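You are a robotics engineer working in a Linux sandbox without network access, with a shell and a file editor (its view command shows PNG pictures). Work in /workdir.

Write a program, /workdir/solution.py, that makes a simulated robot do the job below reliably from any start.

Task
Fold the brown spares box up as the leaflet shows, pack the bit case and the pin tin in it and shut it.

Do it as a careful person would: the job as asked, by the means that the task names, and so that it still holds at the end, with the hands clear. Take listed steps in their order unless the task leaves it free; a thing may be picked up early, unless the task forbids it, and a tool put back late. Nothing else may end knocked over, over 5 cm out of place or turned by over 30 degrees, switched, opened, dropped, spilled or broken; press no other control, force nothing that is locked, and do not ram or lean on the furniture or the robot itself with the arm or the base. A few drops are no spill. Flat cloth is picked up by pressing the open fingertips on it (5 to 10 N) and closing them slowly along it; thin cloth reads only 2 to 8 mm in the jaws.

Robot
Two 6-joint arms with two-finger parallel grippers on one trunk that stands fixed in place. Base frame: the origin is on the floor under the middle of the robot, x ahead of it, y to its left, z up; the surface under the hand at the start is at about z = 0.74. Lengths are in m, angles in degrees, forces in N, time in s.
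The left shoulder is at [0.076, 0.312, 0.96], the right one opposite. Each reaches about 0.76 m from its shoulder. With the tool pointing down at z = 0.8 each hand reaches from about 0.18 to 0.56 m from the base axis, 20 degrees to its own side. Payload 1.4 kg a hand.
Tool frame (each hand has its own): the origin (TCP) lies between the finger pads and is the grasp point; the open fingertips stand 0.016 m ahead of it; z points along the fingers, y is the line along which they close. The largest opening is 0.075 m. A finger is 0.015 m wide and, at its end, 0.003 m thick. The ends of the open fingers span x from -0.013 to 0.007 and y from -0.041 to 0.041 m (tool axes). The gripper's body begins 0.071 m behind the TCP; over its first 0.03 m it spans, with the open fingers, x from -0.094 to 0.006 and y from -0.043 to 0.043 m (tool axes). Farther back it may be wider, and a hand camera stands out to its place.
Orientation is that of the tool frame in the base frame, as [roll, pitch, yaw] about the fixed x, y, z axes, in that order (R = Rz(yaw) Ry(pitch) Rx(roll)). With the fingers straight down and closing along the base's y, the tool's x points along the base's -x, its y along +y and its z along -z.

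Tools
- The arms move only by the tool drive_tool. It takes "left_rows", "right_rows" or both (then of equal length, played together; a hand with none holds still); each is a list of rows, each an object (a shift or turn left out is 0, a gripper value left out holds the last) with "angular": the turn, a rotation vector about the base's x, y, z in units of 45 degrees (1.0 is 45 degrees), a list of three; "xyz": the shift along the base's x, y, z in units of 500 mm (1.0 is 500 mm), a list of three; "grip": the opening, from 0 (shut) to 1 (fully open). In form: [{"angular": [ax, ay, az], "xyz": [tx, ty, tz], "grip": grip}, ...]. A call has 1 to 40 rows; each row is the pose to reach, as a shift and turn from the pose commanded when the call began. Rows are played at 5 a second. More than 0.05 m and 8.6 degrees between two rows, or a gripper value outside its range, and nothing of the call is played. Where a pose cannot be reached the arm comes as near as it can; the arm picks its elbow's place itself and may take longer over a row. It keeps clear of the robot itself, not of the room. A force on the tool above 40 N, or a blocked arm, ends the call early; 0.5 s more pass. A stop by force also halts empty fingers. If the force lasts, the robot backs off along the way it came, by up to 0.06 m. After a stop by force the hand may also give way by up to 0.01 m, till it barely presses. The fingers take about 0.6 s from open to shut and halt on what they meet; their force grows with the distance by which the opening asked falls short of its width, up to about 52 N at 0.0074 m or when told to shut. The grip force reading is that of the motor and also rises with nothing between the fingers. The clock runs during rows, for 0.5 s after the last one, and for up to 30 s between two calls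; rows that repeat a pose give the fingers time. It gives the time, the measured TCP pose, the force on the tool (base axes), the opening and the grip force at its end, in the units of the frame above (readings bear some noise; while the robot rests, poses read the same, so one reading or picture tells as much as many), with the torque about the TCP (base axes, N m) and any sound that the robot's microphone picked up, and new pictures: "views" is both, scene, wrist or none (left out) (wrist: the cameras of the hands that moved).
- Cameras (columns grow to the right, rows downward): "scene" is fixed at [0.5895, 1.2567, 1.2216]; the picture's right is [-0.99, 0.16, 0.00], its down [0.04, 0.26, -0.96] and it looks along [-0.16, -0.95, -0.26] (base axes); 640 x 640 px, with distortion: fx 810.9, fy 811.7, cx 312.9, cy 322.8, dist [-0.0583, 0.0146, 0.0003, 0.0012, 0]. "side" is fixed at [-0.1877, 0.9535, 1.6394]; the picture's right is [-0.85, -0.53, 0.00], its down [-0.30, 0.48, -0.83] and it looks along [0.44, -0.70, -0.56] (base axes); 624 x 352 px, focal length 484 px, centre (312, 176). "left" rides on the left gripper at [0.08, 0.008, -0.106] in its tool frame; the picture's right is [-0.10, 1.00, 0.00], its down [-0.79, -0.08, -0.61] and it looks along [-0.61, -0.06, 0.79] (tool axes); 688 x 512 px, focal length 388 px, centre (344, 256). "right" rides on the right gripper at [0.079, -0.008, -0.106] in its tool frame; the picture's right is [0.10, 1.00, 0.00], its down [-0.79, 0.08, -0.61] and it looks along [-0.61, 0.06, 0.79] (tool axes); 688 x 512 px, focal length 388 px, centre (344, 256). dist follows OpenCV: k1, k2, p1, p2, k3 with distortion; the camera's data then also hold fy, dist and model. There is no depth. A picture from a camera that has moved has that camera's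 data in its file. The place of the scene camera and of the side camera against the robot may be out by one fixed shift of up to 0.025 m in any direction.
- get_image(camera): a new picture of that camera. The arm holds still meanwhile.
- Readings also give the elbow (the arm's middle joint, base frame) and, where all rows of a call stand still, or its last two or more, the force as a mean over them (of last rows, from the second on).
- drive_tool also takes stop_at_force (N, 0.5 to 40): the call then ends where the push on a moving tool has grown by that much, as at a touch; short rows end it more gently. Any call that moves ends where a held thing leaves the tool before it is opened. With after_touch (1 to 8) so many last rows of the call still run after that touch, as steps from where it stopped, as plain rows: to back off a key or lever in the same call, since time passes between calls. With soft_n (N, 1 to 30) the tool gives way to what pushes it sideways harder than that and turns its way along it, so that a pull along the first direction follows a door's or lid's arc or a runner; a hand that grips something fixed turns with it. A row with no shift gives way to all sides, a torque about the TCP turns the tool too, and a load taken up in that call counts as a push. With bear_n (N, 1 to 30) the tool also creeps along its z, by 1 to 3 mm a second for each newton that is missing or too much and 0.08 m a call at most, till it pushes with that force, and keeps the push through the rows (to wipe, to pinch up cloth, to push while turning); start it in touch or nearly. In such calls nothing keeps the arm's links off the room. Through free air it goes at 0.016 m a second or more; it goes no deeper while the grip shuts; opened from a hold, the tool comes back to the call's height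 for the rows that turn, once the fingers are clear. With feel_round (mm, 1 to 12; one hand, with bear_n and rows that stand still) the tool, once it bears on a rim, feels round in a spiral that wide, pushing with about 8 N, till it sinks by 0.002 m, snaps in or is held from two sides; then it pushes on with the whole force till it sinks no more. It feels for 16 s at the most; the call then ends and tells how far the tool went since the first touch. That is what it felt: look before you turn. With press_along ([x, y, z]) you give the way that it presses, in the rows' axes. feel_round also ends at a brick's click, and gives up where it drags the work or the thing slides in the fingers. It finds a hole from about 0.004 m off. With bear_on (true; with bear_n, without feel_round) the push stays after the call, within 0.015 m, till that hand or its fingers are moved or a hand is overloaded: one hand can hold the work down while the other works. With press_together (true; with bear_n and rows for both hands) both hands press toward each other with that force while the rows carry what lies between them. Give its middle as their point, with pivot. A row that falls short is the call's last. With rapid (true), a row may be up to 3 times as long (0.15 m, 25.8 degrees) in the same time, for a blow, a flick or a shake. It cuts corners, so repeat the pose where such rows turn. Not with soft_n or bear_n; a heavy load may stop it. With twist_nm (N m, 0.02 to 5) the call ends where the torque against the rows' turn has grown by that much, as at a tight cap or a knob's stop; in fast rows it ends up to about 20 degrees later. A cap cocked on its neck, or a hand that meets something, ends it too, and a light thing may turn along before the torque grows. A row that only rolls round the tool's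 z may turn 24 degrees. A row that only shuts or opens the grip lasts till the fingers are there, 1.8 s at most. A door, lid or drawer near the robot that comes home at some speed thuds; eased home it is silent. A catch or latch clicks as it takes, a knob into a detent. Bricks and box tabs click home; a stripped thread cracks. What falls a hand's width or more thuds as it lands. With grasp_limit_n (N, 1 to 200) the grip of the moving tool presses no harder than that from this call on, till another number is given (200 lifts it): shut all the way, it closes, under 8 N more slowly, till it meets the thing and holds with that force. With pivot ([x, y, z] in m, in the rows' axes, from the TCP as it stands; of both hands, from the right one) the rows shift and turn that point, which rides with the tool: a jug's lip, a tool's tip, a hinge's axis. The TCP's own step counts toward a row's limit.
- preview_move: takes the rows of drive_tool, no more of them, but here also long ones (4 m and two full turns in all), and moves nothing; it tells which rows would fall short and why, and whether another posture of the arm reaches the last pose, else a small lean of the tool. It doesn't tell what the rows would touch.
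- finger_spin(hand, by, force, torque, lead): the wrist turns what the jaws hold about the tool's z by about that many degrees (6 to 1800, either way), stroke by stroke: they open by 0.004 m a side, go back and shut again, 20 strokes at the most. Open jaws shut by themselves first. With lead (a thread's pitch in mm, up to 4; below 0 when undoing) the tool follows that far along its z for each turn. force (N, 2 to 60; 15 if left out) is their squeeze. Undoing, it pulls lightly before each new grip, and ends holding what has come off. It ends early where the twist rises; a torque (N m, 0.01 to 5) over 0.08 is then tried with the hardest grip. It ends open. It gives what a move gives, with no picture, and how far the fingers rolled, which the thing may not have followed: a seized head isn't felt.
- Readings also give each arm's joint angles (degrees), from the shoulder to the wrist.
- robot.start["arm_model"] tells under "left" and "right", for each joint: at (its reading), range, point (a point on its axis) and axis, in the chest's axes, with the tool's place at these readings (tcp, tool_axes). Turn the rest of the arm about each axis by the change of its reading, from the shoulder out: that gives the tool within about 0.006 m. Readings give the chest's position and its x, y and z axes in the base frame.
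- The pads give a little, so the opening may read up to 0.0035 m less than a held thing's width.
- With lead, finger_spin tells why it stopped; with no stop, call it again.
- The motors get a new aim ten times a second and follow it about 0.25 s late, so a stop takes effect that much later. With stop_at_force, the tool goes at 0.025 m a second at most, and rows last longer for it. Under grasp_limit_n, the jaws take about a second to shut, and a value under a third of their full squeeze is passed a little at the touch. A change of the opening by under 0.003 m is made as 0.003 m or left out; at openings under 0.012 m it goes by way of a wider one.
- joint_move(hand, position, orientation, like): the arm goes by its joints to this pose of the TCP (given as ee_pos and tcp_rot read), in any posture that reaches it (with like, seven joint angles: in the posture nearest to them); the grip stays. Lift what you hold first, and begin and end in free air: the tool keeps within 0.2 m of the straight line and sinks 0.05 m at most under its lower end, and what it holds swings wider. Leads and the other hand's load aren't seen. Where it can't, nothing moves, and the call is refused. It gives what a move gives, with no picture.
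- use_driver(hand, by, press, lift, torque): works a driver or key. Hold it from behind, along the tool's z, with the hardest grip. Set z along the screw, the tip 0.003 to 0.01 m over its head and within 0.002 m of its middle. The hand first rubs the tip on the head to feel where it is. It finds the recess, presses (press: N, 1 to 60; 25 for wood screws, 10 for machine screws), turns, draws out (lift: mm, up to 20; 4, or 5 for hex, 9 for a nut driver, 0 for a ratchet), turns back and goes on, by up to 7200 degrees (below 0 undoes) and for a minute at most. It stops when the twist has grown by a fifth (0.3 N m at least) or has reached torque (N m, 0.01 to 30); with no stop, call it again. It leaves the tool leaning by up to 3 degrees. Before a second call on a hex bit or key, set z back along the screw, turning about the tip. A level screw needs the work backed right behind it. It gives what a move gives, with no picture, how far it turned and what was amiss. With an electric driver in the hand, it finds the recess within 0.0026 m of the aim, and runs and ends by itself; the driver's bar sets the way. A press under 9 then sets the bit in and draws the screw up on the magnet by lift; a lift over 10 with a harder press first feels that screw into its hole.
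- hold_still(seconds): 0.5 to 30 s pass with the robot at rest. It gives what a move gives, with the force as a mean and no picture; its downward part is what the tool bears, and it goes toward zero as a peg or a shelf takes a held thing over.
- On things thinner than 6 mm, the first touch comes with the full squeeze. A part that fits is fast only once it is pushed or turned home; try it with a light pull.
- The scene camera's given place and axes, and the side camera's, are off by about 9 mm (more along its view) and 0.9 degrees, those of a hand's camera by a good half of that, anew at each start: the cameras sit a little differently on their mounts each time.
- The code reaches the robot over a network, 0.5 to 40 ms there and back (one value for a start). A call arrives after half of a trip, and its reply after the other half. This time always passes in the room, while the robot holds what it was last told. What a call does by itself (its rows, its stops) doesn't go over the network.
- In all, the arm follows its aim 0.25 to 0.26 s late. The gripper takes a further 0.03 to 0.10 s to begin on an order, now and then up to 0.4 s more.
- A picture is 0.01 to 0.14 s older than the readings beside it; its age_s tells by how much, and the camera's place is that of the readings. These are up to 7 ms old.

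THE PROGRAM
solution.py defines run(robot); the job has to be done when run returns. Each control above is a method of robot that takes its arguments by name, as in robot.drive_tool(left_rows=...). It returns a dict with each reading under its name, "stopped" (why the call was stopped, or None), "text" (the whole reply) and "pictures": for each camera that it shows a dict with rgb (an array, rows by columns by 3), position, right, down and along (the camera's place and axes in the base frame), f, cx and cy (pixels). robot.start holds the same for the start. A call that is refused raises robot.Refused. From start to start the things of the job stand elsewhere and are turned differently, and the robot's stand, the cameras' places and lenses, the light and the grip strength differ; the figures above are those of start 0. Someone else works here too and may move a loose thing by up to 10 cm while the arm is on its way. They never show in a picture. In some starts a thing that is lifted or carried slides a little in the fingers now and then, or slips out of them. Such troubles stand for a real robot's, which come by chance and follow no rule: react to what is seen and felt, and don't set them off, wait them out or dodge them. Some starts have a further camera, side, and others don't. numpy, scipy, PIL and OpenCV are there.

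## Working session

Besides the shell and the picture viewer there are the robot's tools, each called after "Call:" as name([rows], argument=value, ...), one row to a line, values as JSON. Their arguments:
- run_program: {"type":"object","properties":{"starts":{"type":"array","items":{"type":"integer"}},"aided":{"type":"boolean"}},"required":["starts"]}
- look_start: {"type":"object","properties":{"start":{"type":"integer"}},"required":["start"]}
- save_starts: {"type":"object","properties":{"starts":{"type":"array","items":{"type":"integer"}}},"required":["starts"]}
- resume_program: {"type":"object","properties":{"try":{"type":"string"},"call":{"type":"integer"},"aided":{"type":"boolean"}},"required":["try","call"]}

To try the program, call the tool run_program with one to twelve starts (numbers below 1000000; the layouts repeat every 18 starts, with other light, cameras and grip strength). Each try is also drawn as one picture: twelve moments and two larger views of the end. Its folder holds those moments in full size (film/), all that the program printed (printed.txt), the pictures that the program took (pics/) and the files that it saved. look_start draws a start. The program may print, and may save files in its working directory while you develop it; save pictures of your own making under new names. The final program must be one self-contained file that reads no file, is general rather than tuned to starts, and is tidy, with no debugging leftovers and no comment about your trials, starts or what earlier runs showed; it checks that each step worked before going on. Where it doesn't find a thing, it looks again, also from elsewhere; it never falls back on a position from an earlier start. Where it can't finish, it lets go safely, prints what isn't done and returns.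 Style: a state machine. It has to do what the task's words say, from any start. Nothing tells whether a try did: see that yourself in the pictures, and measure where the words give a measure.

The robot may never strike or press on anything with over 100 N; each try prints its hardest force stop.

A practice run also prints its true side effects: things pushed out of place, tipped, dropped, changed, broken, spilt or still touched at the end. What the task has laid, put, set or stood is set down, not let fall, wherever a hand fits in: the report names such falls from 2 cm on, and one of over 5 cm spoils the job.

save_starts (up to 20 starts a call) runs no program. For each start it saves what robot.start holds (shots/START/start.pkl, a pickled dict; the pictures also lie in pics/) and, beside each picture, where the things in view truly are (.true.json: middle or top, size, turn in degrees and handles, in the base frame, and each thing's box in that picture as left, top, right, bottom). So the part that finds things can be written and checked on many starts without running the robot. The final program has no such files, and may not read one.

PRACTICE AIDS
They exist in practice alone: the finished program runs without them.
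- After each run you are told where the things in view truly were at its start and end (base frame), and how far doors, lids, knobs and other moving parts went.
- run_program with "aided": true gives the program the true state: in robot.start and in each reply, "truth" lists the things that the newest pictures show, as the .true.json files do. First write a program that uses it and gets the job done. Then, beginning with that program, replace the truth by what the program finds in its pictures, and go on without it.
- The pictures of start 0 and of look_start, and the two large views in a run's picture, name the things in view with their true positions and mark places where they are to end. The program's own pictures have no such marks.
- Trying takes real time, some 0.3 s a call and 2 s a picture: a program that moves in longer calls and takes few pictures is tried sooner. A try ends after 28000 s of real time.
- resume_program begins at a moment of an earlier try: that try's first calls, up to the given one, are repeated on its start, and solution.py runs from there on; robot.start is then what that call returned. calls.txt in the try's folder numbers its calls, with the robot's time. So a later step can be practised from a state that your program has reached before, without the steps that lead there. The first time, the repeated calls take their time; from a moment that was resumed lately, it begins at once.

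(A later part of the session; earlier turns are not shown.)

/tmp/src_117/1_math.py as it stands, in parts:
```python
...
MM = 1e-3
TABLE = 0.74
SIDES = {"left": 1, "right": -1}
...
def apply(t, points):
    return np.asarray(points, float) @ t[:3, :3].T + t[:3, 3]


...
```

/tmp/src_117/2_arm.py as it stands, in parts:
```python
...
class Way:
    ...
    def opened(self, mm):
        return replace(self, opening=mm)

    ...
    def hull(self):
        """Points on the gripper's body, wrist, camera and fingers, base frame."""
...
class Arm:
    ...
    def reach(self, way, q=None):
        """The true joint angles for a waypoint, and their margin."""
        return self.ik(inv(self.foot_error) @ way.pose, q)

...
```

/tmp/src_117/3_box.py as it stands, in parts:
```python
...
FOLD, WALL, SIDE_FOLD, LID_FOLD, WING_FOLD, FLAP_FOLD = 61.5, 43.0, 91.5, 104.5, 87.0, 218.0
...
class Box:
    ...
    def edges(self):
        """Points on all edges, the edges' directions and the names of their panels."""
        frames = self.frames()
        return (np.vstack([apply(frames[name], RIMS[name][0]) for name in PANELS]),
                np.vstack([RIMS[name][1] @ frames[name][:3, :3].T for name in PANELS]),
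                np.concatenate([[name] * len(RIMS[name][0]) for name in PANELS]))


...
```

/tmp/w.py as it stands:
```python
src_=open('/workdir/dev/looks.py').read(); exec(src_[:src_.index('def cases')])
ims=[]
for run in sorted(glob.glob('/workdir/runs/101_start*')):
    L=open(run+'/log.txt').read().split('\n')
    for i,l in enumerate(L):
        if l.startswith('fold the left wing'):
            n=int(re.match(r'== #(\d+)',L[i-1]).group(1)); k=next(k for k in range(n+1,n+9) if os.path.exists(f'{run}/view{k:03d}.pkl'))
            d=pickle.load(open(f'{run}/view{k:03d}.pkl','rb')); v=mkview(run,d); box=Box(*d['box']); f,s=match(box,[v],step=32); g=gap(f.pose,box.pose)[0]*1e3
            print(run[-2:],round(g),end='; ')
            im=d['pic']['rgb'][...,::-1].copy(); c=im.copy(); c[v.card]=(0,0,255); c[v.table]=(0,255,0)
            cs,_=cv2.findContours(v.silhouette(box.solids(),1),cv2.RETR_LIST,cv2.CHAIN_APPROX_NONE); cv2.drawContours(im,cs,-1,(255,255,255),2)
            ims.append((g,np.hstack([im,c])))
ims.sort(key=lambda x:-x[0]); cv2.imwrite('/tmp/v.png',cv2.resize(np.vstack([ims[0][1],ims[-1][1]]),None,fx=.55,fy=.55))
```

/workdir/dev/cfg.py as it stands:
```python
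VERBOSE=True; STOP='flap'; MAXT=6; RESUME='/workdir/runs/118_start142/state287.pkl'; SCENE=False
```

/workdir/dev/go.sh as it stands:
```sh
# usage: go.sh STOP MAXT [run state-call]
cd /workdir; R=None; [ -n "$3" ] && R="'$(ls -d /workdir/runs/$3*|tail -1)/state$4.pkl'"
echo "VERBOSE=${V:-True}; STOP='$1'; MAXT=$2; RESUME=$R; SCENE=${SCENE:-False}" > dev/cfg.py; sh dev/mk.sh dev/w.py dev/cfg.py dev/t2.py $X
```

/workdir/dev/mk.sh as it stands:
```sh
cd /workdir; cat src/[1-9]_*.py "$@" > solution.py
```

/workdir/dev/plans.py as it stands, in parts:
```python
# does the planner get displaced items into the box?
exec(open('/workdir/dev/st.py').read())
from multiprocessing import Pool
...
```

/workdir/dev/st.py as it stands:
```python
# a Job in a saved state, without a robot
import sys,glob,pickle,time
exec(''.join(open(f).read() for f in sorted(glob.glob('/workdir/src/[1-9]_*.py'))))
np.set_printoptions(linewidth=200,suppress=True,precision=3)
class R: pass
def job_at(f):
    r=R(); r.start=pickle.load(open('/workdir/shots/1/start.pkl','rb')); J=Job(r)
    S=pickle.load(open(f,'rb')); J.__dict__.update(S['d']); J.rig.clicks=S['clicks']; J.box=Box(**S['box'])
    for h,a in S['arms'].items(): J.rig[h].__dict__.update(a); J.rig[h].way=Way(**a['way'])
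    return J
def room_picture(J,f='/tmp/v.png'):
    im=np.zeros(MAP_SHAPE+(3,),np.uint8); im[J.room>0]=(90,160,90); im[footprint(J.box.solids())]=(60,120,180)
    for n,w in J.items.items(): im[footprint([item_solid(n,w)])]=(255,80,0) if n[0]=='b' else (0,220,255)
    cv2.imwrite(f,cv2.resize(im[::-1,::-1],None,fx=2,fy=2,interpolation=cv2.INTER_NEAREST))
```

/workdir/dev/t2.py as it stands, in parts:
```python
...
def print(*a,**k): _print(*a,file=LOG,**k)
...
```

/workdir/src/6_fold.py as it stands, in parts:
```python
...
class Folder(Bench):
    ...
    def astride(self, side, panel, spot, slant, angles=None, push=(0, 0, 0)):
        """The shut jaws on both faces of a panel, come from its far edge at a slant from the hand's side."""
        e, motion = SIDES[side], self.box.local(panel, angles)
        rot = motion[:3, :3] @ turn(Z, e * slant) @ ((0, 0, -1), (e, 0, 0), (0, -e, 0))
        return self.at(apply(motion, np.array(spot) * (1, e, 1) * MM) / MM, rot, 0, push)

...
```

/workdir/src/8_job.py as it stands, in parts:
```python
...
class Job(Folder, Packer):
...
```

Call:
resume_program(try="runs/118_start142", call=287, aided=true)

```text
start 142: the program ran to its end; ended at 657 s after 19 calls; force stops 0; side effects: none; picture: runs/120_start142/film.png
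truly, at the start (base frame, m): brown spares box middle [0.354, -0.075, 0.741], turned -67.0 degrees; bit case middle [0.644, -0.127, 0.749], turned -88.0 degrees; brown spares box inside top [0.356, -0.075, 0.743], turned -67.0 degrees; pin tin middle [0.542, 0.185, 0.749], turned -17.0 degrees; brown spares box front wall middle [0.278, -0.108, 0.741], turned to -0.0 degrees (shut 90.0, open 0.0); brown spares box wall top middle [0.255, -0.117, 0.741], turned to -0.0 degrees (shut 90.0, open 0.0); brown spares box inner wall middle [0.232, -0.127, 0.741], turned to 0.0 degrees (shut 90.0, open 0.0); brown spares box right front ear middle [0.319, -0.213, 0.741], turned to -0.0 degrees (shut 90.0, open 0.0); brown spares box right side middle [0.398, -0.18, 0.741], turned to 0.0 degrees (shut 90.0, open 0.0); brown spares box left front ear middle [0.232, -0.004, 0.741], turned to -0.0 degrees (shut 90.0, open 0.0); brown spares box back wall middle [0.431, -0.043, 0.741], turned to -0.0 degrees (shut 90.0, open 0.0); brown spares box left side middle [0.311, 0.029, 0.741], turned to 0.0 degrees (shut 90.0, open 0.0); brown spares box right back ear middle [0.474, -0.148, 0.741], turned to 0.0 degrees (shut 90.0, open 0.0); brown spares box left back ear middle [0.387, 0.061, 0.741], turned to 0.0 degrees (shut 90.0, open 0.0); brown spares box lid middle [0.503, -0.013, 0.741], turned to -0.0 degrees (shut 90.0, open 0.0); brown spares box right lid wing middle [0.545, -0.107, 0.741], turned to 0.0 degrees (shut 90.0, open 0.0)
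truly, at the end (base frame, m): brown spares box middle [0.336, 0.104, 0.741], turned -83.0 degrees; bit case middle [0.644, -0.127, 0.749], turned -88.0 degrees; brown spares box inside top [0.338, 0.104, 0.743], turned -83.0 degrees; pin tin middle [0.348, 0.387, 0.749], turned 18.0 degrees; brown spares box left lid wing middle [0.42, 0.201, 0.832], turned to 94.0 degrees (shut 90.0, open 0.0); brown spares box right lid wing middle [0.441, 0.031, 0.832], turned to 95.8 degrees (shut 90.0, open 0.0); brown spares box left side middle [0.325, 0.194, 0.763], turned to 90.6 degrees (shut 90.0, open 0.0); brown spares box right side middle [0.348, 0.012, 0.763], turned to 88.5 degrees (shut 90.0, open 0.0); brown spares box lid flap middle [0.465, 0.12, 0.895], turned to -0.5 degrees (shut 90.0, open 0.0); brown spares box left back ear middle [0.385, 0.177, 0.763], turned to 91.0 degrees (shut 90.0, open 0.0); brown spares box wall top middle [0.278, 0.096, 0.785], turned to 78.1 degrees (shut 90.0, open 0.0); brown spares box lid middle [0.445, 0.117, 0.825], turned to 31.7 degrees (shut 90.0, open 0.0); brown spares box right back ear middle [0.401, 0.044, 0.764], turned to 92.7 degrees (shut 90.0, open 0.0); brown spares box inner wall middle [0.282, 0.097, 0.765], turned to 100.8 degrees (shut 90.0, open 0.0); brown spares box front wall middle [0.275, 0.096, 0.763], turned to 89.5 degrees (shut 90.0, open 0.0); brown spares box back wall middle [0.413, 0.113, 0.756], turned to 42.0 degrees (shut 90.0, open 0.0)
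truly, parts that move: brown spares box front wall turns from 90 (shut) to 0 (open) degrees: -0 at the start, -0 to 89.5 on the way, 89.5 at the end; brown spares box wall top turns from 90 (shut) to 0 (open) degrees: -0 at the start, -0 to 78.1 on the way, 78.1 at the end; brown spares box inner wall turns from 90 (shut) to 0 (open) degrees: 0 at the start, 0 to 100.8 on the way, 100.8 at the end; brown spares box right front ear turns from 90 (shut) to 0 (open) degrees: -0 at the start, -0 to -0 on the way, -0 at the end; brown spares box right side turns from 90 (shut) to 0 (open) degrees: 0 at the start, 0 to 88.6 on the way, 88.5 at the end; brown spares box left front ear turns from 90 (shut) to 0 (open) degrees: -0 at the start, -0 to -0 on the way, -0 at the end; brown spares box back wall turns from 90 (shut) to 0 (open) degrees: -0 at the start, -0 to 42.1 on the way, 42 at the end; brown spares box left side turns from 90 (shut) to 0 (open) degrees: 0 at the start, 0 to 90.7 on the way, 90.6 at the end
calls 306 real 136 troubles 0 == #306 t=656 real=136 bc [ 645.9 -121.3] err[-4.9  0.3] 1 pt [347.  394.8] err[-3.7  6.8] -0
```

```bash
cd /workdir; cat runs/120_start142/log.txt
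cat > dev/r.py <<'E'

_sq=Job.squeeze_wing
def _once(self,side,out,slant):
    if not self.__dict__.get('skipped'):
        self.skipped=True; self.unsquared-={side}; return
    _sq(self,side,out,slant)
Job.squeeze_wing=_once
E
X=dev/r.py V=True sh dev/go.sh '' 6 118_start142 287
```

```text
== #287 t=608 real=0 bc [ 645.9 -121.3] err[-4.9  0.3] 1 pt [348.7 394.7] err[-2.1  6.3] -1
fold the right wing in
  #288 l [127.4  87.5 148.5] F[-1  0  0] w50.0/0  box[2 -1 -1]
  #290 l [121.3  46.1 128.2] F[1 1 0] w50.0/0  box[2 -1 -1]
  #291 l [120.6  45.6 127.4] F[ 1 -1  0] w2.2/56  box[-1 -1 0]
  #292 l=30 box[-6 0 0] t27
  #293 r [ 122.1 -134.2  131.8] F[ 1 -1  0] w50.3/0  box[-11 0 0] t27
  #294 r [ 113.5 -107.8  103. ] F[ 0 -1  1] w50.3/0  box[-11 0 0] t27
  #295 r [ 113.2 -108.2  101.8] F[0 0 0] w2.0/56  box[-11 1 -1] t27
  #296 r [ 97.8 -70.2 107.3] F[-1 -2  0] w2.0/56 lf=-4 rlw=131 box[-12 0 -1] t27
  #297 r [ 108.2 -136.4  145. ] F[ 0 -1  0] w35.0/0 lf=-1 rlw=74 box[-12 1 -1] t26
  #298 r [ 111.  -118.9  104.1] F[-1  0  0] w38.0/0  box[-12 1 -1] t26
  #299 r [109.9 -54.8 106.4] F[-3 -5  0] w10.0/2 l [106.5 -59.  105.3] F[0 3 0] w2.2/56 rlw=168 box[-12 0 -1] t27
  #300 r [110.2 -54.5 106.6] F[ 0 -4  0] w6.5/16 rlw=172 box[-13 2 -1] t27
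  #301 l [121.4  47.2 129.1] F[0 1 0] w2.2/56 rlw=96 box[-10 1 0] t27
  #302 l [159.2  48.1  35.8] F[-2  0  1] w2.2/56  box[-6 1 -1] t1
  #303 l [127.6  86.4 149.5] F[-1 -2  1] w30.2/0  box[1 1 -1]
   refine 431 1.0
  #306 t=656 saw [336.9 106.7] 7.3 box[2 -1 -1] rw=97/96 
== #306 t=656 real=136 bc [ 645.9 -121.3] err[-4.9  0.3] 1 pt [347.  394.8] err[-3.7  6.8] -0
```

Call:
resume_program(try="runs/118_start142", call=287, aided=true)

```text
start 142: the program ran to its end; ended at 863 s after 144 calls; force stops 0; side effects: none; picture: runs/121_start142/film.png
truly, at the start (base frame, m): brown spares box middle [0.354, -0.075, 0.741], turned -67.0 degrees; bit case middle [0.644, -0.127, 0.749], turned -88.0 degrees; brown spares box inside top [0.356, -0.075, 0.743], turned -67.0 degrees; pin tin middle [0.542, 0.185, 0.749], turned -17.0 degrees; brown spares box front wall middle [0.278, -0.108, 0.741], turned to -0.0 degrees (shut 90.0, open 0.0); brown spares box wall top middle [0.255, -0.117, 0.741], turned to -0.0 degrees (shut 90.0, open 0.0); brown spares box inner wall middle [0.232, -0.127, 0.741], turned to 0.0 degrees (shut 90.0, open 0.0); brown spares box right front ear middle [0.319, -0.213, 0.741], turned to -0.0 degrees (shut 90.0, open 0.0); brown spares box right side middle [0.398, -0.18, 0.741], turned to 0.0 degrees (shut 90.0, open 0.0); brown spares box left front ear middle [0.232, -0.004, 0.741], turned to -0.0 degrees (shut 90.0, open 0.0); brown spares box back wall middle [0.431, -0.043, 0.741], turned to -0.0 degrees (shut 90.0, open 0.0); brown spares box left side middle [0.311, 0.029, 0.741], turned to 0.0 degrees (shut 90.0, open 0.0); brown spares box right back ear middle [0.474, -0.148, 0.741], turned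 to 0.0 degrees (shut 90.0, open 0.0); brown spares box left back ear middle [0.387, 0.061, 0.741], turned to 0.0 degrees (shut 90.0, open 0.0); brown spares box lid middle [0.503, -0.013, 0.741], turned to -0.0 degrees (shut 90.0, open 0.0); brown spares box right lid wing middle [0.545, -0.107, 0.741], turned to 0.0 degrees (shut 90.0, open 0.0)
truly, at the end (base frame, m): brown spares box middle [0.342, 0.128, 0.741], turned -81.0 degrees; bit case middle [0.343, 0.089, 0.752], turned -170.0 degrees; brown spares box inside top [0.344, 0.128, 0.743], turned -81.0 degrees; pin tin middle [0.334, 0.163, 0.752], turned 10.0 degrees; brown spares box lid flap middle [0.433, 0.143, 0.894], turned to 60.2 degrees (shut 90.0, open 0.0); brown spares box left lid wing middle [0.41, 0.226, 0.833], turned to 94.1 degrees (shut 90.0, open 0.0); brown spares box right lid wing middle [0.44, 0.051, 0.833], turned to 73.3 degrees (shut 90.0, open 0.0); brown spares box lid middle [0.439, 0.144, 0.828], turned to 37.6 degrees (shut 90.0, open 0.0); brown spares box left side middle [0.327, 0.218, 0.763], turned to 90.5 degrees (shut 90.0, open 0.0); brown spares box right side middle [0.357, 0.037, 0.763], turned to 88.4 degrees (shut 90.0, open 0.0); brown spares box wall top middle [0.284, 0.118, 0.785], turned to 77.0 degrees (shut 90.0, open 0.0); brown spares box left back ear middle [0.388, 0.203, 0.763], turned to 90.8 degrees (shut 90.0, open 0.0); brown spares box right back ear middle [0.409, 0.071, 0.764], turned to 92.5 degrees (shut 90.0, open 0.0); brown spares box inner wall middle [0.288, 0.119, 0.765], turned to 101.8 degrees (shut 90.0, open 0.0); brown spares box front wall middle [0.281, 0.118, 0.763], turned to 89.5 degrees (shut 90.0, open 0.0); brown spares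 box back wall middle [0.418, 0.141, 0.757], turned to 45.2 degrees (shut 90.0, open 0.0)
truly, parts that move: brown spares box front wall turns from 90 (shut) to 0 (open) degrees: -0 at the start, -0 to 89.8 on the way, 89.5 at the end; brown spares box wall top turns from 90 (shut) to 0 (open) degrees: -0 at the start, -0 to 78.2 on the way, 77 at the end; brown spares box inner wall turns from 90 (shut) to 0 (open) degrees: 0 at the start, 0 to 102.2 on the way, 101.8 at the end; brown spares box right front ear turns from 90 (shut) to 0 (open) degrees: -0 at the start, -0 to 89.6 on the way, 89.5 at the end; brown spares box right side turns from 90 (shut) to 0 (open) degrees: 0 at the start, 0 to 88.6 on the way, 88.4 at the end; brown spares box left front ear turns from 90 (shut) to 0 (open) degrees: -0 at the start, -0 to 89.6 on the way, 89.6 at the end; brown spares box back wall turns from 90 (shut) to 0 (open) degrees: -0 at the start, -0 to 47 on the way, 45.2 at the end; brown spares box left side turns from 90 (shut) to 0 (open) degrees: 0 at the start, 0 to 90.7 on the way, 90.5 at the end
calls 431 real 415 troubles 6   trouble: no way to take the pin tin
```

```bash
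cd /workdir; sed -n '/^shut the lid/,$p' runs/121_start142/log.txt
```

```text
shut the lid
  #368 l [-55.2  77.5 106.7] F[ 0 -1  1] w4.7/0  box[2 -1 -1]
  #370 l [-56.   78.   53.9] F[-1 -1  1] w4.7/0 r [151.1  -3.7 107.6] F[-2 -1  1] w74.5/0  box[2 -1 -1]
  #371 l [-55.5  78.7  46.6] F[ 0  0 16] w5.0/2  box[2 -1 -1]
  #372 r [ 12.2  -5.5 109.4] F[1 0 2] w71.7/1 l=53 box[2 -1 -1]
  #373 r [139.3 -41.5 162.6] F[ 0 -1  0] w71.5/0 l=38 box[2 -1 -1]
  trouble: the lid has stuck
  #375 l [-54.1  70.6  53.5] F[ 1  0 -1] w20.8/0  box[2 -1 -1]
  #376 l [-56.9  97.8 115.7] F[ 1 -1 -1] w20.8/0 bw=46 box[2 -1 -1]
  #378 r [103.5 -38.9 156.3] F[0 0 0] w74.5/0  box[2 -1 -1]
   refine 416 1.0
  #382 t=790 saw [335.9 103.6] 6.8 box[2 -0 -0] back=47/46 lid=37/38 flap=58/62 
== #382 t=790 real=342 bc [336.7  70.7] err[ 2.7 -4.6] 0 pt [332.5 141.2] err[-0.5  1.8] 0
fold the left wing in
  #383 l [ -0.2 170.7 150.2] F[ 1 -1 -1] w0.0/42  box[2 -0 -0]
  #385 r [ 89.4 -44.2 155.4] F[-2 -2  1] w51.5/0  box[2 -0 -0]
  #386 r [ 89.9 -43.7 155.5] F[0 0 0] w2.0/56 l=36 lf=60 box[3 -1 -0]
  #387 l [ 92.3 118.6  89.1] F[-1  0 -1] w38.0/0  box[3 -0 -0]
  #388 l [93.3 57.5 91.5] F[0 6 1] w15.0/21 r [90.1 62.  90.7] F[-1 -5  0] w2.0/56 llw=160 l=33 lf=63 box[-1 0 -0]
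  #389 l [93.5 57.6 91.5] F[ 1  7 -1] w15.2/12  box[-1 0 -0]
  trouble: the left hand has missed the card
  #391 l [92.  59.7 90.8] F[0 2 0] w31.2/1 llw=145 l=35 lf=61 box[0 2 -0]
  #392 l [ 88.5  90.3 141.6] F[-1  0 -2] w31.2/1 llw=126 l=31 box[14 27 2] t9
  #396 llw=94 l=38 box[12 26 2]
   refine 450 0.99
  #398 t=818 saw [343.3 130.2] 9.2 box[2 -0 -1] lw=100/94 
== #398 t=818 real=377 bc [345.4  86.9] err[1.3 4.3] -0 pt [332.5 141.2] err[ -8.9 -23.1] -3
move the pin tin out of the way
  trouble: no way to take the pin tin
   refine 436 0.96
  #407 t=830 saw [342.7 131.8] 9.6 box[2 -2 -1]  
== #407 t=830 real=387 bc [346.3  86.9] err[0.4 4.5] 1 pt [332.5 141.2] err[ -8.9 -23.1] -3
move the pin tin out of the way
  trouble: no way to take the pin tin
   refine 428 0.99
  #416 t=841 saw [342.5 131. ] 9.4 box[3 -1 -1]  
== #416 t=841 real=397 bc [345.4  86.3] err[1.4 5. ] 0 pt [332.5 141.2] err[ -8.9 -23.1] -3
move the pin tin out of the way
  trouble: no way to take the pin tin
   refine 434 0.98
  #425 t=853 saw [342.4 131.2] 9.4 box[3 -1 -1]  
== #425 t=853 real=408 bc [345.3  86.1] err[1.6 5.1] 0 pt [332.5 141.2] err[ -8.9 -23.1] -3
move the pin tin out of the way
  trouble: no way to take the pin tin
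```

View /workdir/runs/121_start142/film.png

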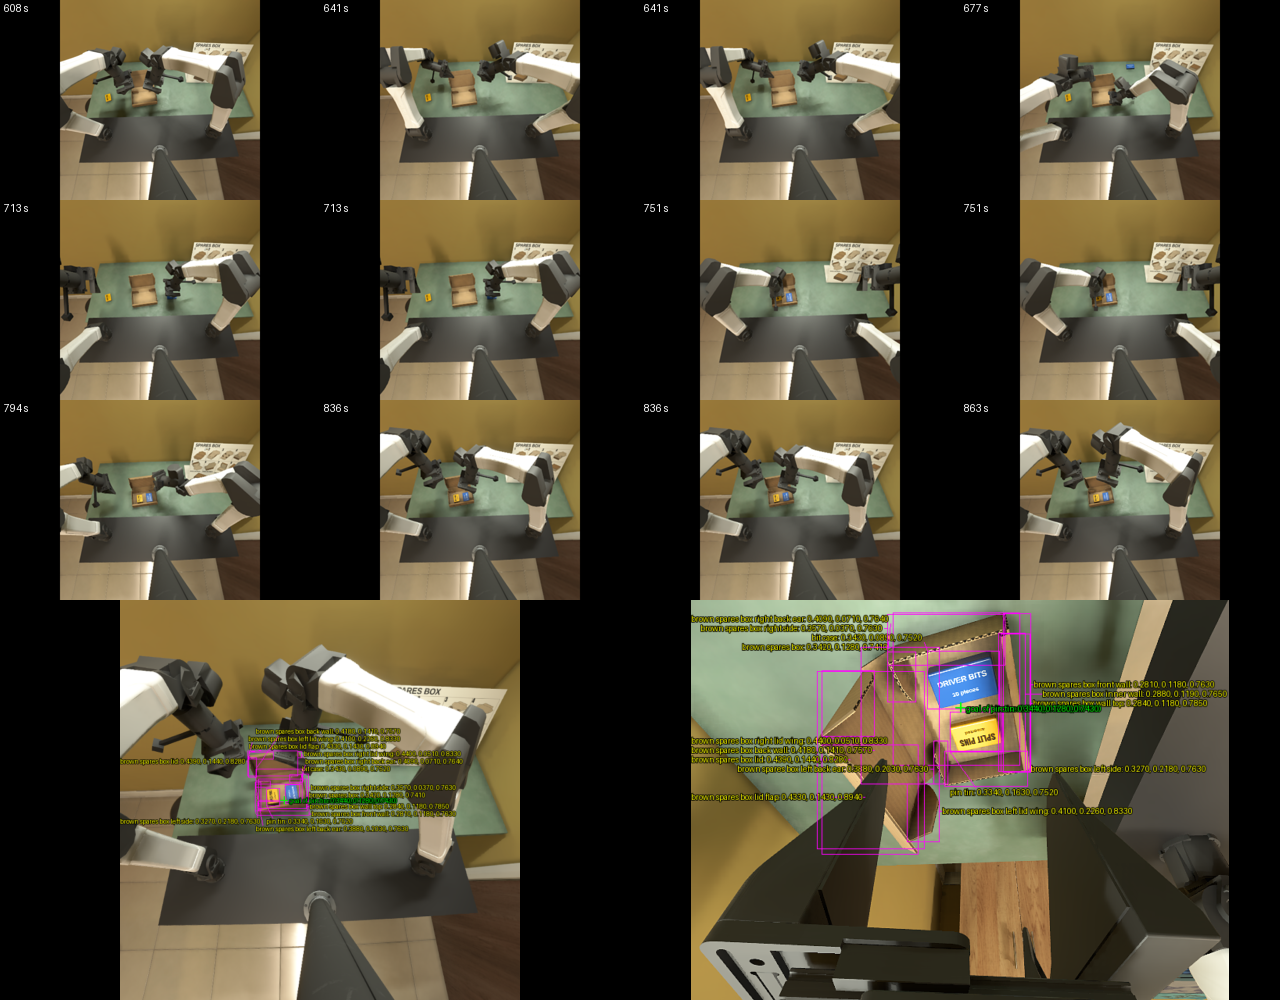

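```bash
cd /workdir; cat src/7_pack.py; sed -n 1,120p src/3_box.py
```

```text
# ---------------------------------------------------------------- packing

SLOTS = {"bit case": -35, "pin tin": 37}                  # v of each item's place in the box
HOMES = {"left": (0.35, 0.34), "right": (0.35, -0.11)}    # where each hand has things best in reach
PACKING_LEANS = (15, 7, 22, 29)                           # those that keep the hand off lid and front
HOVER, LOW, HIGH = 70, 14, 53                             # heights of looking, carrying and passing the walls, mm


def raised(where, mm):
    return pose(p=Z * mm * MM) @ where


def holding(where, lean):
    """The open jaws across an item."""
    return touch(where, (0, 0, 3.5 + 7 * sin(lean)), hand(0, lean), WIDE - 3)


class Packer(Bench):
    """The moves that fetch the items, park them and put them in the box. A plan is
    the hand to use, its waypoints from hovering over the item on, and the skill to use them."""

    def packed(self, name):
        if name not in self.items:
            return False
        u, v, _ = apply(inv(self.box.pose), item_solid(name, self.items[name])).T / MM
        v = v * np.sign(SLOTS[name])
        return self.box["top"] > 30 and -54 < u.min() and u.max() < 58 and -8 < v.min() and v.max() < 81

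    def in_the_way(self, name, zone):
        return name in self.items and (footprint([item_solid(name, self.items[name])]) & zone).any()

    def hands_for(self, name):
        return sorted(SIDES, key=lambda side: np.linalg.norm(self.items[name][:2, 3] - self.rig[side].points[0, :2]))

    def clear(self, name, poses, height):
        """Whether the item can pass through these poses at this height (mm)."""
        solids = self.box.solids() + [item_solid(other, self.items[other]) for other in self.items if other != name]
        blocked = footprint([solid for solid in solids if solid[:, 2].max() > TABLE + (height - 4) * MM])
        blocked = (distance_to(blocked) < 0.008) | (self.room < 0.008)
        blocked &= distance_to(footprint([item_solid(name, poses[0])])) > 0.008
        swept = [item_solid(name, blend(a, b, s)) for a, b in zip(poses, poses[1:]) for s in np.linspace(0, 1, 12)]
        return not (footprint(swept) & blocked).any()

    def grips(self, side, where, leans, avoid):
        """An item's poses, either way round, and the leans in which this hand can take it."""
        for lean, flip in product(leans, (0, 180)):
            way = holding(where @ pose(turn(Z, flip)), lean)
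            if self.fits(side, [way, way.up(HOVER)], avoid):
                yield where @ pose(turn(Z, flip)), lean

    def towpaths(self, name, side, ends, avoid):
        """The waypoints on which a fingertip on the item's top can tow it to one of the ends."""
        start = self.items[name]
        facing = self.rig[side].facing(start[:3, 3])

        def on_top(where, along, lean, turned, aside):
            return touch(pose(p=apply(where, X * along * MM)), (0, 0, ITEMS[name][2] + 2),
                         hand(facing + turned, lean, facing + aside))

        def coming(along, lean, *turns):
            return [on_top(start, along, 0.65 * lean, *turns).back(90).opened(WIDE), on_top(start, along, lean, *turns)]

        postures = product((0, 17, -17), (20, 32, 42, 52, 8, 62), (0, 60, -60, 100, -100), (0, 35, -35, 70, -70))
        postures = islice((posture for posture in postures if self.fits(side, coming(*posture)[::-1], avoid)), 16)
        for end, (along, lean, *turns) in product(ends, postures):
            there = on_top(end, along, 20, *turns)
            ways = [*coming(along, lean, *turns), there, there.up(HOVER).opened(WIDE)]
            if self.fits(side, ways[:0:-1], avoid):
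                yield ways

    def plan_packing(self, name):
        avoid = self.obstacles(name)
        for side in self.hands_for(name):
            slot, over, beside = (self.box.pose @ pose(p=np.array(spot) * MM) for spot in
                                  ((0, SLOTS[name], CARD), (-8, SLOTS[name], HIGH), (10, SIDES[side] * 155, 0)))
            for where, lean in self.grips(side, self.items[name], PACKING_LEANS, avoid):
                if np.abs(apply(inv(self.box.pose), where[:3, 3])[:2]).max() < SIDE_FOLD * MM:
                    route = [raised(where, HIGH)]
                else:
                    height = LOW if self.clear(name, [where, beside], LOW) else HIGH
                    route = [raised(where, height), raised(beside, height), raised(beside, HIGH)]
                ways = [holding(stop, lean) for stop in (*route, over, raised(slot, 32), slot)]
                narrow = [way.opened(ITEMS[name][1]) for way in ways]
                if self.fits(side, narrow[:-2], avoid) and self.fits(side, narrow[-3:]):
                    ways = [holding(where, lean).up(HOVER), holding(where, lean), *ways]
                    return side, ways, partial(self.carry, into_box=True)
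        return self.plan_parking(name, footprint([]))

    def plan_parking(self, name, zone):
        """Take the item as near to a hand's home as can be, outside the zone: carried, or else towed."""
        avoid, start = self.obstacles(name), self.items[name]
        others = [item_solid(other, self.items[other]) for other in self.items if other != name]
        space = np.min([distance_to(footprint(self.box.solids() + others)), distance_to(zone) + 0.02, self.room], 0)
        for side in self.hands_for(name):
            spots = np.array(list(product(np.arange(0.23, 0.58, 0.02), np.arange(-0.45, 0.55, 0.02))))
            spots = spots[(look_up(space, spots) > 0.065) & (SIDES[side] * (spots[:, 1] - self.box.pose[1, 3]) > 0)]
            spots = sorted(spots, key=lambda spot: np.linalg.norm(spot - HOMES[side]))
            for where, lean in self.grips(side, start, (15, 5, 27, 38), avoid):
                for spot, turned in product(spots[:25], (0, 40, -40, 80, -80)):
                    end = on_table(*spot, self.rig[side].facing(spot) + turned)
                    ways = [holding(where, lean).up(HOVER)] + [holding(stop, lean) for stop in
                                                               (where, raised(where, LOW), raised(end, LOW), end)]
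                    if (self.fits(side, [holding(end, 15).up(HOVER), holding(end, 15)], avoid)
                            and self.clear(name, [where, end], LOW) and self.fits(side, ways[2:], avoid)):
                        return side, ways, self.carry
            ends = (on_table(*spot, yaw_of(start)) for spot in spots if np.linalg.norm(spot - start[:2, 3]) > 0.03)
            ends = islice((end for end in ends if self.clear(name, [start, end], 0)), 25)
            ends = sorted(ends, key=lambda end: not any(self.grips(side, end, PACKING_LEANS[:2], avoid)))
            if ways := next(self.towpaths(name, side, ends, avoid), None):
                return side, ways, self.tow
        raise Trouble(f"no way to take the {name}")

    def sight(self, name, side):
        """Note the item from where the hand is or else from either side of there; forget it if it isn't seen."""
        way, avoid = self.risen(side), self.obstacles()
        misfit = self.note_item(name, [self.rig.view(side)])
        for turned in (60, -60):
            path = [way, way.up(30), way.up(30).moved(about(way.pose[:3, 3], Z, turned))]
            if misfit > 16 and self.fits(side, path, avoid):
                self.play({side: path}, hold=0.4)
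                misfit = self.note_item(name, [self.rig.view(side)])
                self.play({side: path[::-1]})
        if misfit > 16:
            self.items.pop(name)
            raise Trouble(f"the {name} is not where it was")

    def move(self, name, plan):
        """Hover over the item until a picture from there bears the plan out, and follow that."""
        for _ in range(4):
            (side, ways, skill), expected = plan(), self.items[name]
            self.park(OTHER[side])
            self.travel({side: ways[0]})
            self.sight(name, side)
            for found in (self.items[name], self.items[name] @ pose(turn(Z, 180))):
                distance, angle = gap(found, expected)
                if distance < 0.009 and angle < 8:
                    skill(name, side, [way.moved(found @ inv(expected)) for way in ways[:2]] + ways[2:])
                    return self.sight(name, side)
        raise Trouble(f"no steady view of the {name}")

    def carry(self, name, side, ways, into_box=False):
        """Grip the item at the second waypoint and let it go at the last."""
        width, arm = ITEMS[name][1], self.rig[side]
        pick, *path = (way.opened(width - 16) for way in ways[1:])
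        self.play({side: ways[:2]}, 0.12)
        self.play({side: [pick]}, hold=0.8, grasp_limit_n=30)
        held = arm.opening
        if abs(held - width) > 6:
            raise Trouble(f"the {name} is not in the jaws")
        try:
            for way in path:
                if into_box and way is path[-2]:
                    self.confirm(side)
                self.play({side: [way]}, 0.04 if way is path[-1] else 0.14, carrying=True)
                if arm.opening < width - 6:
                    raise Trouble(f"the {name} has slipped out")
        except Trouble:
            self.items.pop(name)
            if arm.opening > width - 6:
                self.put_back(side, pick)
            raise
        loose = ways[-1].opened(held + 10)
        self.play({side: [loose, loose, loose.up(25), loose.up(HOVER).opened(held + 20)]}, grasp_limit_n=FULL_GRIP)

    def put_back(self, side, pick):
        """Take what the hand holds back to where it was picked up, and lower it until it rests on something."""
        self.rig.relax(side)
        now, over = self.rig[side].way.opened(pick.opening), pick.up(HIGH + CARD)
        self.play({side: [now.up((over.pose - now.pose)[2, 3] / MM), over]}, carrying=True)
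        self.play({side: [pick]}, 0.03, carrying=True, stop_at_force=8)

    def tow(self, name, side, ways):
        _, a, b, away = ways
        self.haul({side: [a, b]}, 8)
        self.play({side: [away]}, 0.12)

    def find(self, name):
        """Look for an item: over the whole table, then from close by at each part of it."""
        if self.note_item(name, self.survey()) < 30:
            return
        for side, spot in product(SIDES, product((0.3, 0.58), (0.12, 0.36))):
            target = np.array(spot) * (1, SIDES[side])
            way = viewpoint(target, self.rig[side].facing(target), 0.5 * target[0] - 0.05, 0.36)
            if self.fits(side, [way], self.obstacles()):
                self.park(OTHER[side])
                self.travel({side: way})
                if self.note_item(name, [self.rig.view(side)]) < 30:
                    return


# ---------------------------------------------------------------- the box
# Box frame: u toward the lid, v to the left, z up from the table; mm on the flat blank.

CARD = 3.0
FOLD, WALL, SIDE_FOLD, LID_FOLD, WING_FOLD, FLAP_FOLD = 61.5, 43.0, 91.5, 104.5, 87.0, 218.0
EAR_FOLD, INNER_FOLD = 58.2, -111.3
ROLLED = {"front": 88, "top": 85, "inner": 95}   # the front's creases while its tabs hold, ...
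SPRUNG = {"front": 52, "top": 46, "inner": 62}   # ... and once they have let go


def mirrored(half):
    return half + [(u, -v) for u, v in half[::-1]]


def blank():
    """Panel name -> (parent, point on the crease, axis of the crease, outline); parents come first."""
    panels = {
        "base": (None, None, None, mirrored([(-FOLD, SIDE_FOLD), (FOLD, SIDE_FOLD)])),
        "front": ("base", (-FOLD, 0), Y, mirrored([(-104.6, 93.2), (-FOLD, 93.2)])),
        "top": ("front", (-104.6, 0), Y, mirrored([(INNER_FOLD, 89.0), (-104.6, 89.4)])),
        "inner": ("top", (INNER_FOLD, 0), Y, mirrored([(-152.4, 86.3), (INNER_FOLD, 89.0)])),
        "back": ("base", (FOLD, 0), -Y, mirrored([(FOLD, 91.8), (LID_FOLD, 91.8)])),
        "lid": ("back", (LID_FOLD, 0), -Y, mirrored([(LID_FOLD, 87.3), (FLAP_FOLD, 87.6)])),
        "flap": ("lid", (FLAP_FOLD, 0), -Y, mirrored([(FLAP_FOLD, 82.5), (253.1, 70.6)])),
    }
    for side, e in SIDES.items():
        for name, parent, (u0, v0), axis, outline in (
                (" tab", "inner", (-152.4, 0), Y, [(-152.4, 33), (-155.4, 35), (-155.4, 66), (-152.4, 68)]),
                (" side", "base", (0, SIDE_FOLD), e * X,
                 [(-EAR_FOLD, SIDE_FOLD), (-EAR_FOLD, 135), (EAR_FOLD, 135), (EAR_FOLD, SIDE_FOLD)]),
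                (" front ear", side + " side", (-EAR_FOLD, 0), Y,
                 [(-EAR_FOLD, 95.1), (-114, 95.1), (-114, 123), (-93.8, 133.1), (-EAR_FOLD, 133.1)]),
                (" back ear", side + " side", (EAR_FOLD, 0), -Y,
                 [(EAR_FOLD, 133), (89, 133), (108.9, 122.9), (108.9, 95), (EAR_FOLD, 95)]),
                (" wing", "lid", (0, WING_FOLD), e * X, [(110.6, 87), (112.6, 94.4), (118, 102.2), (129.4, 111.6),
                                                         (149.2, 122.3), (197.8, 122.3), (211.3, 87)])):
            panels[side + name] = (parent, (u0, e * v0), axis, [(u, e * v) for u, v in outline])
    return panels


def both_faces(points):
    return np.array([(u, v, z) for z in (0, CARD) for u, v in points]) * MM


def rim(outline, spacing=4.0):
    """Points along a panel's edges, on both its faces, and the edges' directions."""
    points, directions = [], []
    for a, b in zip(np.array(outline), np.roll(outline, -1, 0)):
        length = np.linalg.norm(b - a)
        for s in np.linspace(3, length - 3, int(length / spacing)) if length > 7 else ():
            points.append(a + (b - a) * s / length)
            directions.append(np.r_[(b - a) / length, 0])
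    return both_faces(points), np.array(directions * 2)


PANELS = blank()
CORNERS = {name: both_faces(panel[3]) for name, panel in PANELS.items()}
RIMS = {name: rim(panel[3]) for name, panel in PANELS.items()}


def lineage(name):
    """The creases between the base and a panel."""
    return [] if name == "base" else lineage(PANELS[name][0]) + [name]


def crease(name, angle):
    _, point, axis, _ = PANELS[name]
    return about(np.r_[point, CARD / 2] * MM, axis, angle)


@dataclass(frozen=True)
class Box:
    """Where the box stands and how far each crease is bent (degrees)."""
    pose: np.ndarray
    angles: dict = field(default_factory=lambda: dict.fromkeys(PANELS, 0.0))

    def __getitem__(self, name):
        return self.angles[name]

    def at(self, where):
        return replace(self, pose=where)

    def bent(self, angles):
        return replace(self, angles={**self.angles, **angles})

    def local(self, name, angles=None):
        """The motion that takes a panel from the flat blank to its place, in the box frame."""
        angles, motion = {**self.angles, **(angles or {})}, np.eye(4)
        for link in lineage(name):
            motion = motion @ crease(link, angles[link])
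        return motion

    def on(self, name, point, angles=None):
        """Where a point of the blank (mm) lies in the box frame, and its panel's inward normal."""
        motion = self.local(name, angles)
        return apply(motion, np.array(point) * MM) / MM, motion[:3, 2]

    def frames(self):
        frames = {"base": self.pose}
        for name, (parent, *_) in PANELS.items():
            if parent:
                frames[name] = frames[parent] @ crease(name, self[name]) if self[name] else frames[parent]
        return frames

    def solids(self):
        return [apply(frame, CORNERS[name]) for name, frame in self.frames().items()]

    def edges(self):
        """Points on all edges, the edges' directions and the names of their panels."""
        frames = self.frames()
        return (np.vstack([apply(frames[name], RIMS[name][0]) for name in PANELS]),
                np.vstack([RIMS[name][1] @ frames[name][:3, :3].T for name in PANELS]),
                np.concatenate([[name] * len(RIMS[name][0]) for name in PANELS]))


def spring(angle, length=186.0):
    """The torque (N m) that bends a fresh crease of this length (mm) so far."""
    return 0.0046 * length / 186 * (min(angle, 15) + 0.35 * max(0, angle - 15))
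```

```bash
cd /workdir; cat > /tmp/c.py <<'E'
import sys; sys.path.insert(0,'/workdir/dev')
from st import *
J=job_at('runs/121_start142/state382.pkl'); print(J.box['back'],J.box['lid'],J.box['flap'])
def fingers(way):
    pts=[]
    for back in np.linspace(0,87,45):
        thick=3+min(.38*back,25)
        pts+=[(x,e*(way.opening/2+y),16-back) for e in(1,-1) for y in(0,thick) for x in np.linspace(-8-min(.7*back,45),5,16)]
    return apply(way.pose,np.array(pts)*MM)
P,_,N=J.box.edges()
for out in (46,52,56,62):
  for slant in (56,64,72,80):
    s=''
    for side in SIDES:
        def jaws(v,before,behind,out=out,slant=slant):
            return J.astride(side,'lid',(LID_FOLD+out,v,(before-behind)/2),slant).opened(before+behind)
        ws=[jaws(118,25,13),jaws(97,26,13),jaws(72,22,5),jaws(58,12,0),jaws(58,6,0),jaws(62,50,7),jaws(112,50,7,2*out-12)]
        s+=f" {side} m{min(round(J.rig[side].reach(w)[1]) for w in ws)} z{min(round(w.hull()[:,2].min()*1000-TABLE*1000) for w in ws)}"
        for n in ('flap',side+' side',side+' back ear'):
            T=cKDTree(P[N==n]); s+=f" {n[-4:]}"+str([round(T.query(fingers(w))[0].min()*1000) for w in ws[1:6]])
    print(out,slant,s)
E
python3 /tmp/c.py
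```

```text
46.86710437383174 37.083700825600964 58.23687398782789
46 56  left m25 z57 flap[38, 14, 1, 1, 8] side[34, 37, 46, 49, 40]  ear[36, 35, 39, 42, 37] right m33 z57 flap[38, 14, 1, 1, 8] side[34, 37, 47, 49, 41]  ear[36, 35, 39, 43, 36]
46 64  left m17 z37 flap[45, 22, 9, 7, 15] side[34, 37, 44, 47, 40]  ear[36, 35, 39, 42, 36] right m25 z37 flap[45, 22, 9, 7, 15] side[34, 37, 44, 47, 40]  ear[35, 34, 39, 42, 36]
46 72  left m6 z18 flap[51, 30, 18, 17, 23] side[33, 36, 41, 44, 38]  ear[35, 34, 39, 42, 36] right m18 z18 flap[51, 30, 18, 17, 23] side[33, 36, 42, 44, 38]  ear[35, 34, 39, 42, 35]
46 80  left m-13 z1 flap[56, 37, 27, 26, 31] side[33, 34, 38, 40, 36]  ear[34, 34, 38, 40, 36] right m11 z1 flap[56, 37, 27, 26, 31] side[33, 34, 38, 40, 36]  ear[34, 34, 38, 40, 35]
52 56  left m25 z63 flap[36, 12, 1, 1, 8] side[40, 42, 51, 54, 45]  ear[42, 41, 45, 47, 42] right m33 z63 flap[36, 12, 1, 1, 8] side[40, 42, 52, 54, 46]  ear[42, 41, 44, 47, 42]
52 64  left m17 z43 flap[42, 19, 6, 5, 13] side[39, 42, 50, 52, 45]  ear[41, 40, 44, 47, 42] right m25 z43 flap[42, 19, 6, 5, 13] side[39, 42, 50, 52, 45]  ear[41, 40, 44, 47, 41]
52 72  left m6 z24 flap[48, 26, 14, 14, 20] side[39, 41, 47, 49, 44]  ear[41, 40, 44, 47, 42] right m18 z24 flap[48, 26, 14, 14, 20] side[39, 42, 47, 49, 44]  ear[40, 40, 44, 47, 41]
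52 80  left m-13 z7 flap[52, 33, 23, 22, 27] side[38, 40, 44, 46, 42]  ear[40, 40, 43, 45, 41] right m11 z7 flap[52, 33, 23, 22, 27] side[38, 40, 44, 46, 42]  ear[40, 40, 43, 45, 41]
56 56  left m25 z67 flap[35, 11, 1, 1, 8] side[44, 46, 55, 57, 49]  ear[46, 45, 48, 51, 46] right m33 z67 flap[35, 11, 1, 1, 8] side[44, 46, 55, 57, 49]  ear[46, 45, 48, 51, 46]
56 64  left m17 z47 flap[41, 17, 4, 3, 11] side[43, 46, 53, 55, 49]  ear[45, 44, 48, 50, 46] right m25 z47 flap[41, 17, 4, 3, 11] side[43, 46, 53, 56, 49]  ear[45, 44, 48, 50, 45]
56 72  left m6 z28 flap[46, 24, 12, 11, 18] side[43, 45, 51, 53, 48]  ear[44, 44, 47, 50, 45] right m18 z28 flap[46, 24, 12, 11, 18] side[43, 45, 51, 53, 48]  ear[44, 44, 47, 50, 45]
56 80  left m-13 z11 flap[50, 30, 20, 19, 24] side[42, 44, 47, 49, 46]  ear[44, 44, 47, 49, 45] right m11 z11 flap[50, 30, 20, 19, 24] side[42, 44, 47, 49, 46]  ear[44, 44, 47, 49, 45]
62 56  left m25 z73 flap[33, 9, 1, 1, 8] side[50, 51, 60, 62, 54]  ear[52, 51, 54, 56, 52] right m33 z73 flap[33, 9, 1, 1, 8] side[49, 52, 60, 62, 54]  ear[51, 50, 54, 56, 52]
62 64  left m17 z53 flap[38, 15, 2, 1, 9] side[49, 51, 59, 61, 54]  ear[51, 50, 53, 56, 52] right m25 z53 flap[38, 15, 2, 1, 9] side[49, 51, 59, 61, 54]  ear[51, 50, 53, 56, 51]
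62 72  left m6 z34 flap[42, 21, 9, 8, 15] side[48, 51, 56, 58, 53]  ear[50, 50, 53, 55, 51] right m18 z34 flap[42, 21, 9, 8, 15] side[48, 51, 56, 58, 54]  ear[50, 50, 53, 55, 51]
62 80  left m-13 z17 flap[46, 26, 16, 15, 20] side[48, 50, 53, 55, 52]  ear[50, 50, 53, 55, 51] right m11 z17 flap[46, 26, 16, 15, 20] side[48, 50, 53, 55, 52]  ear[50, 49, 53, 55, 50]
```

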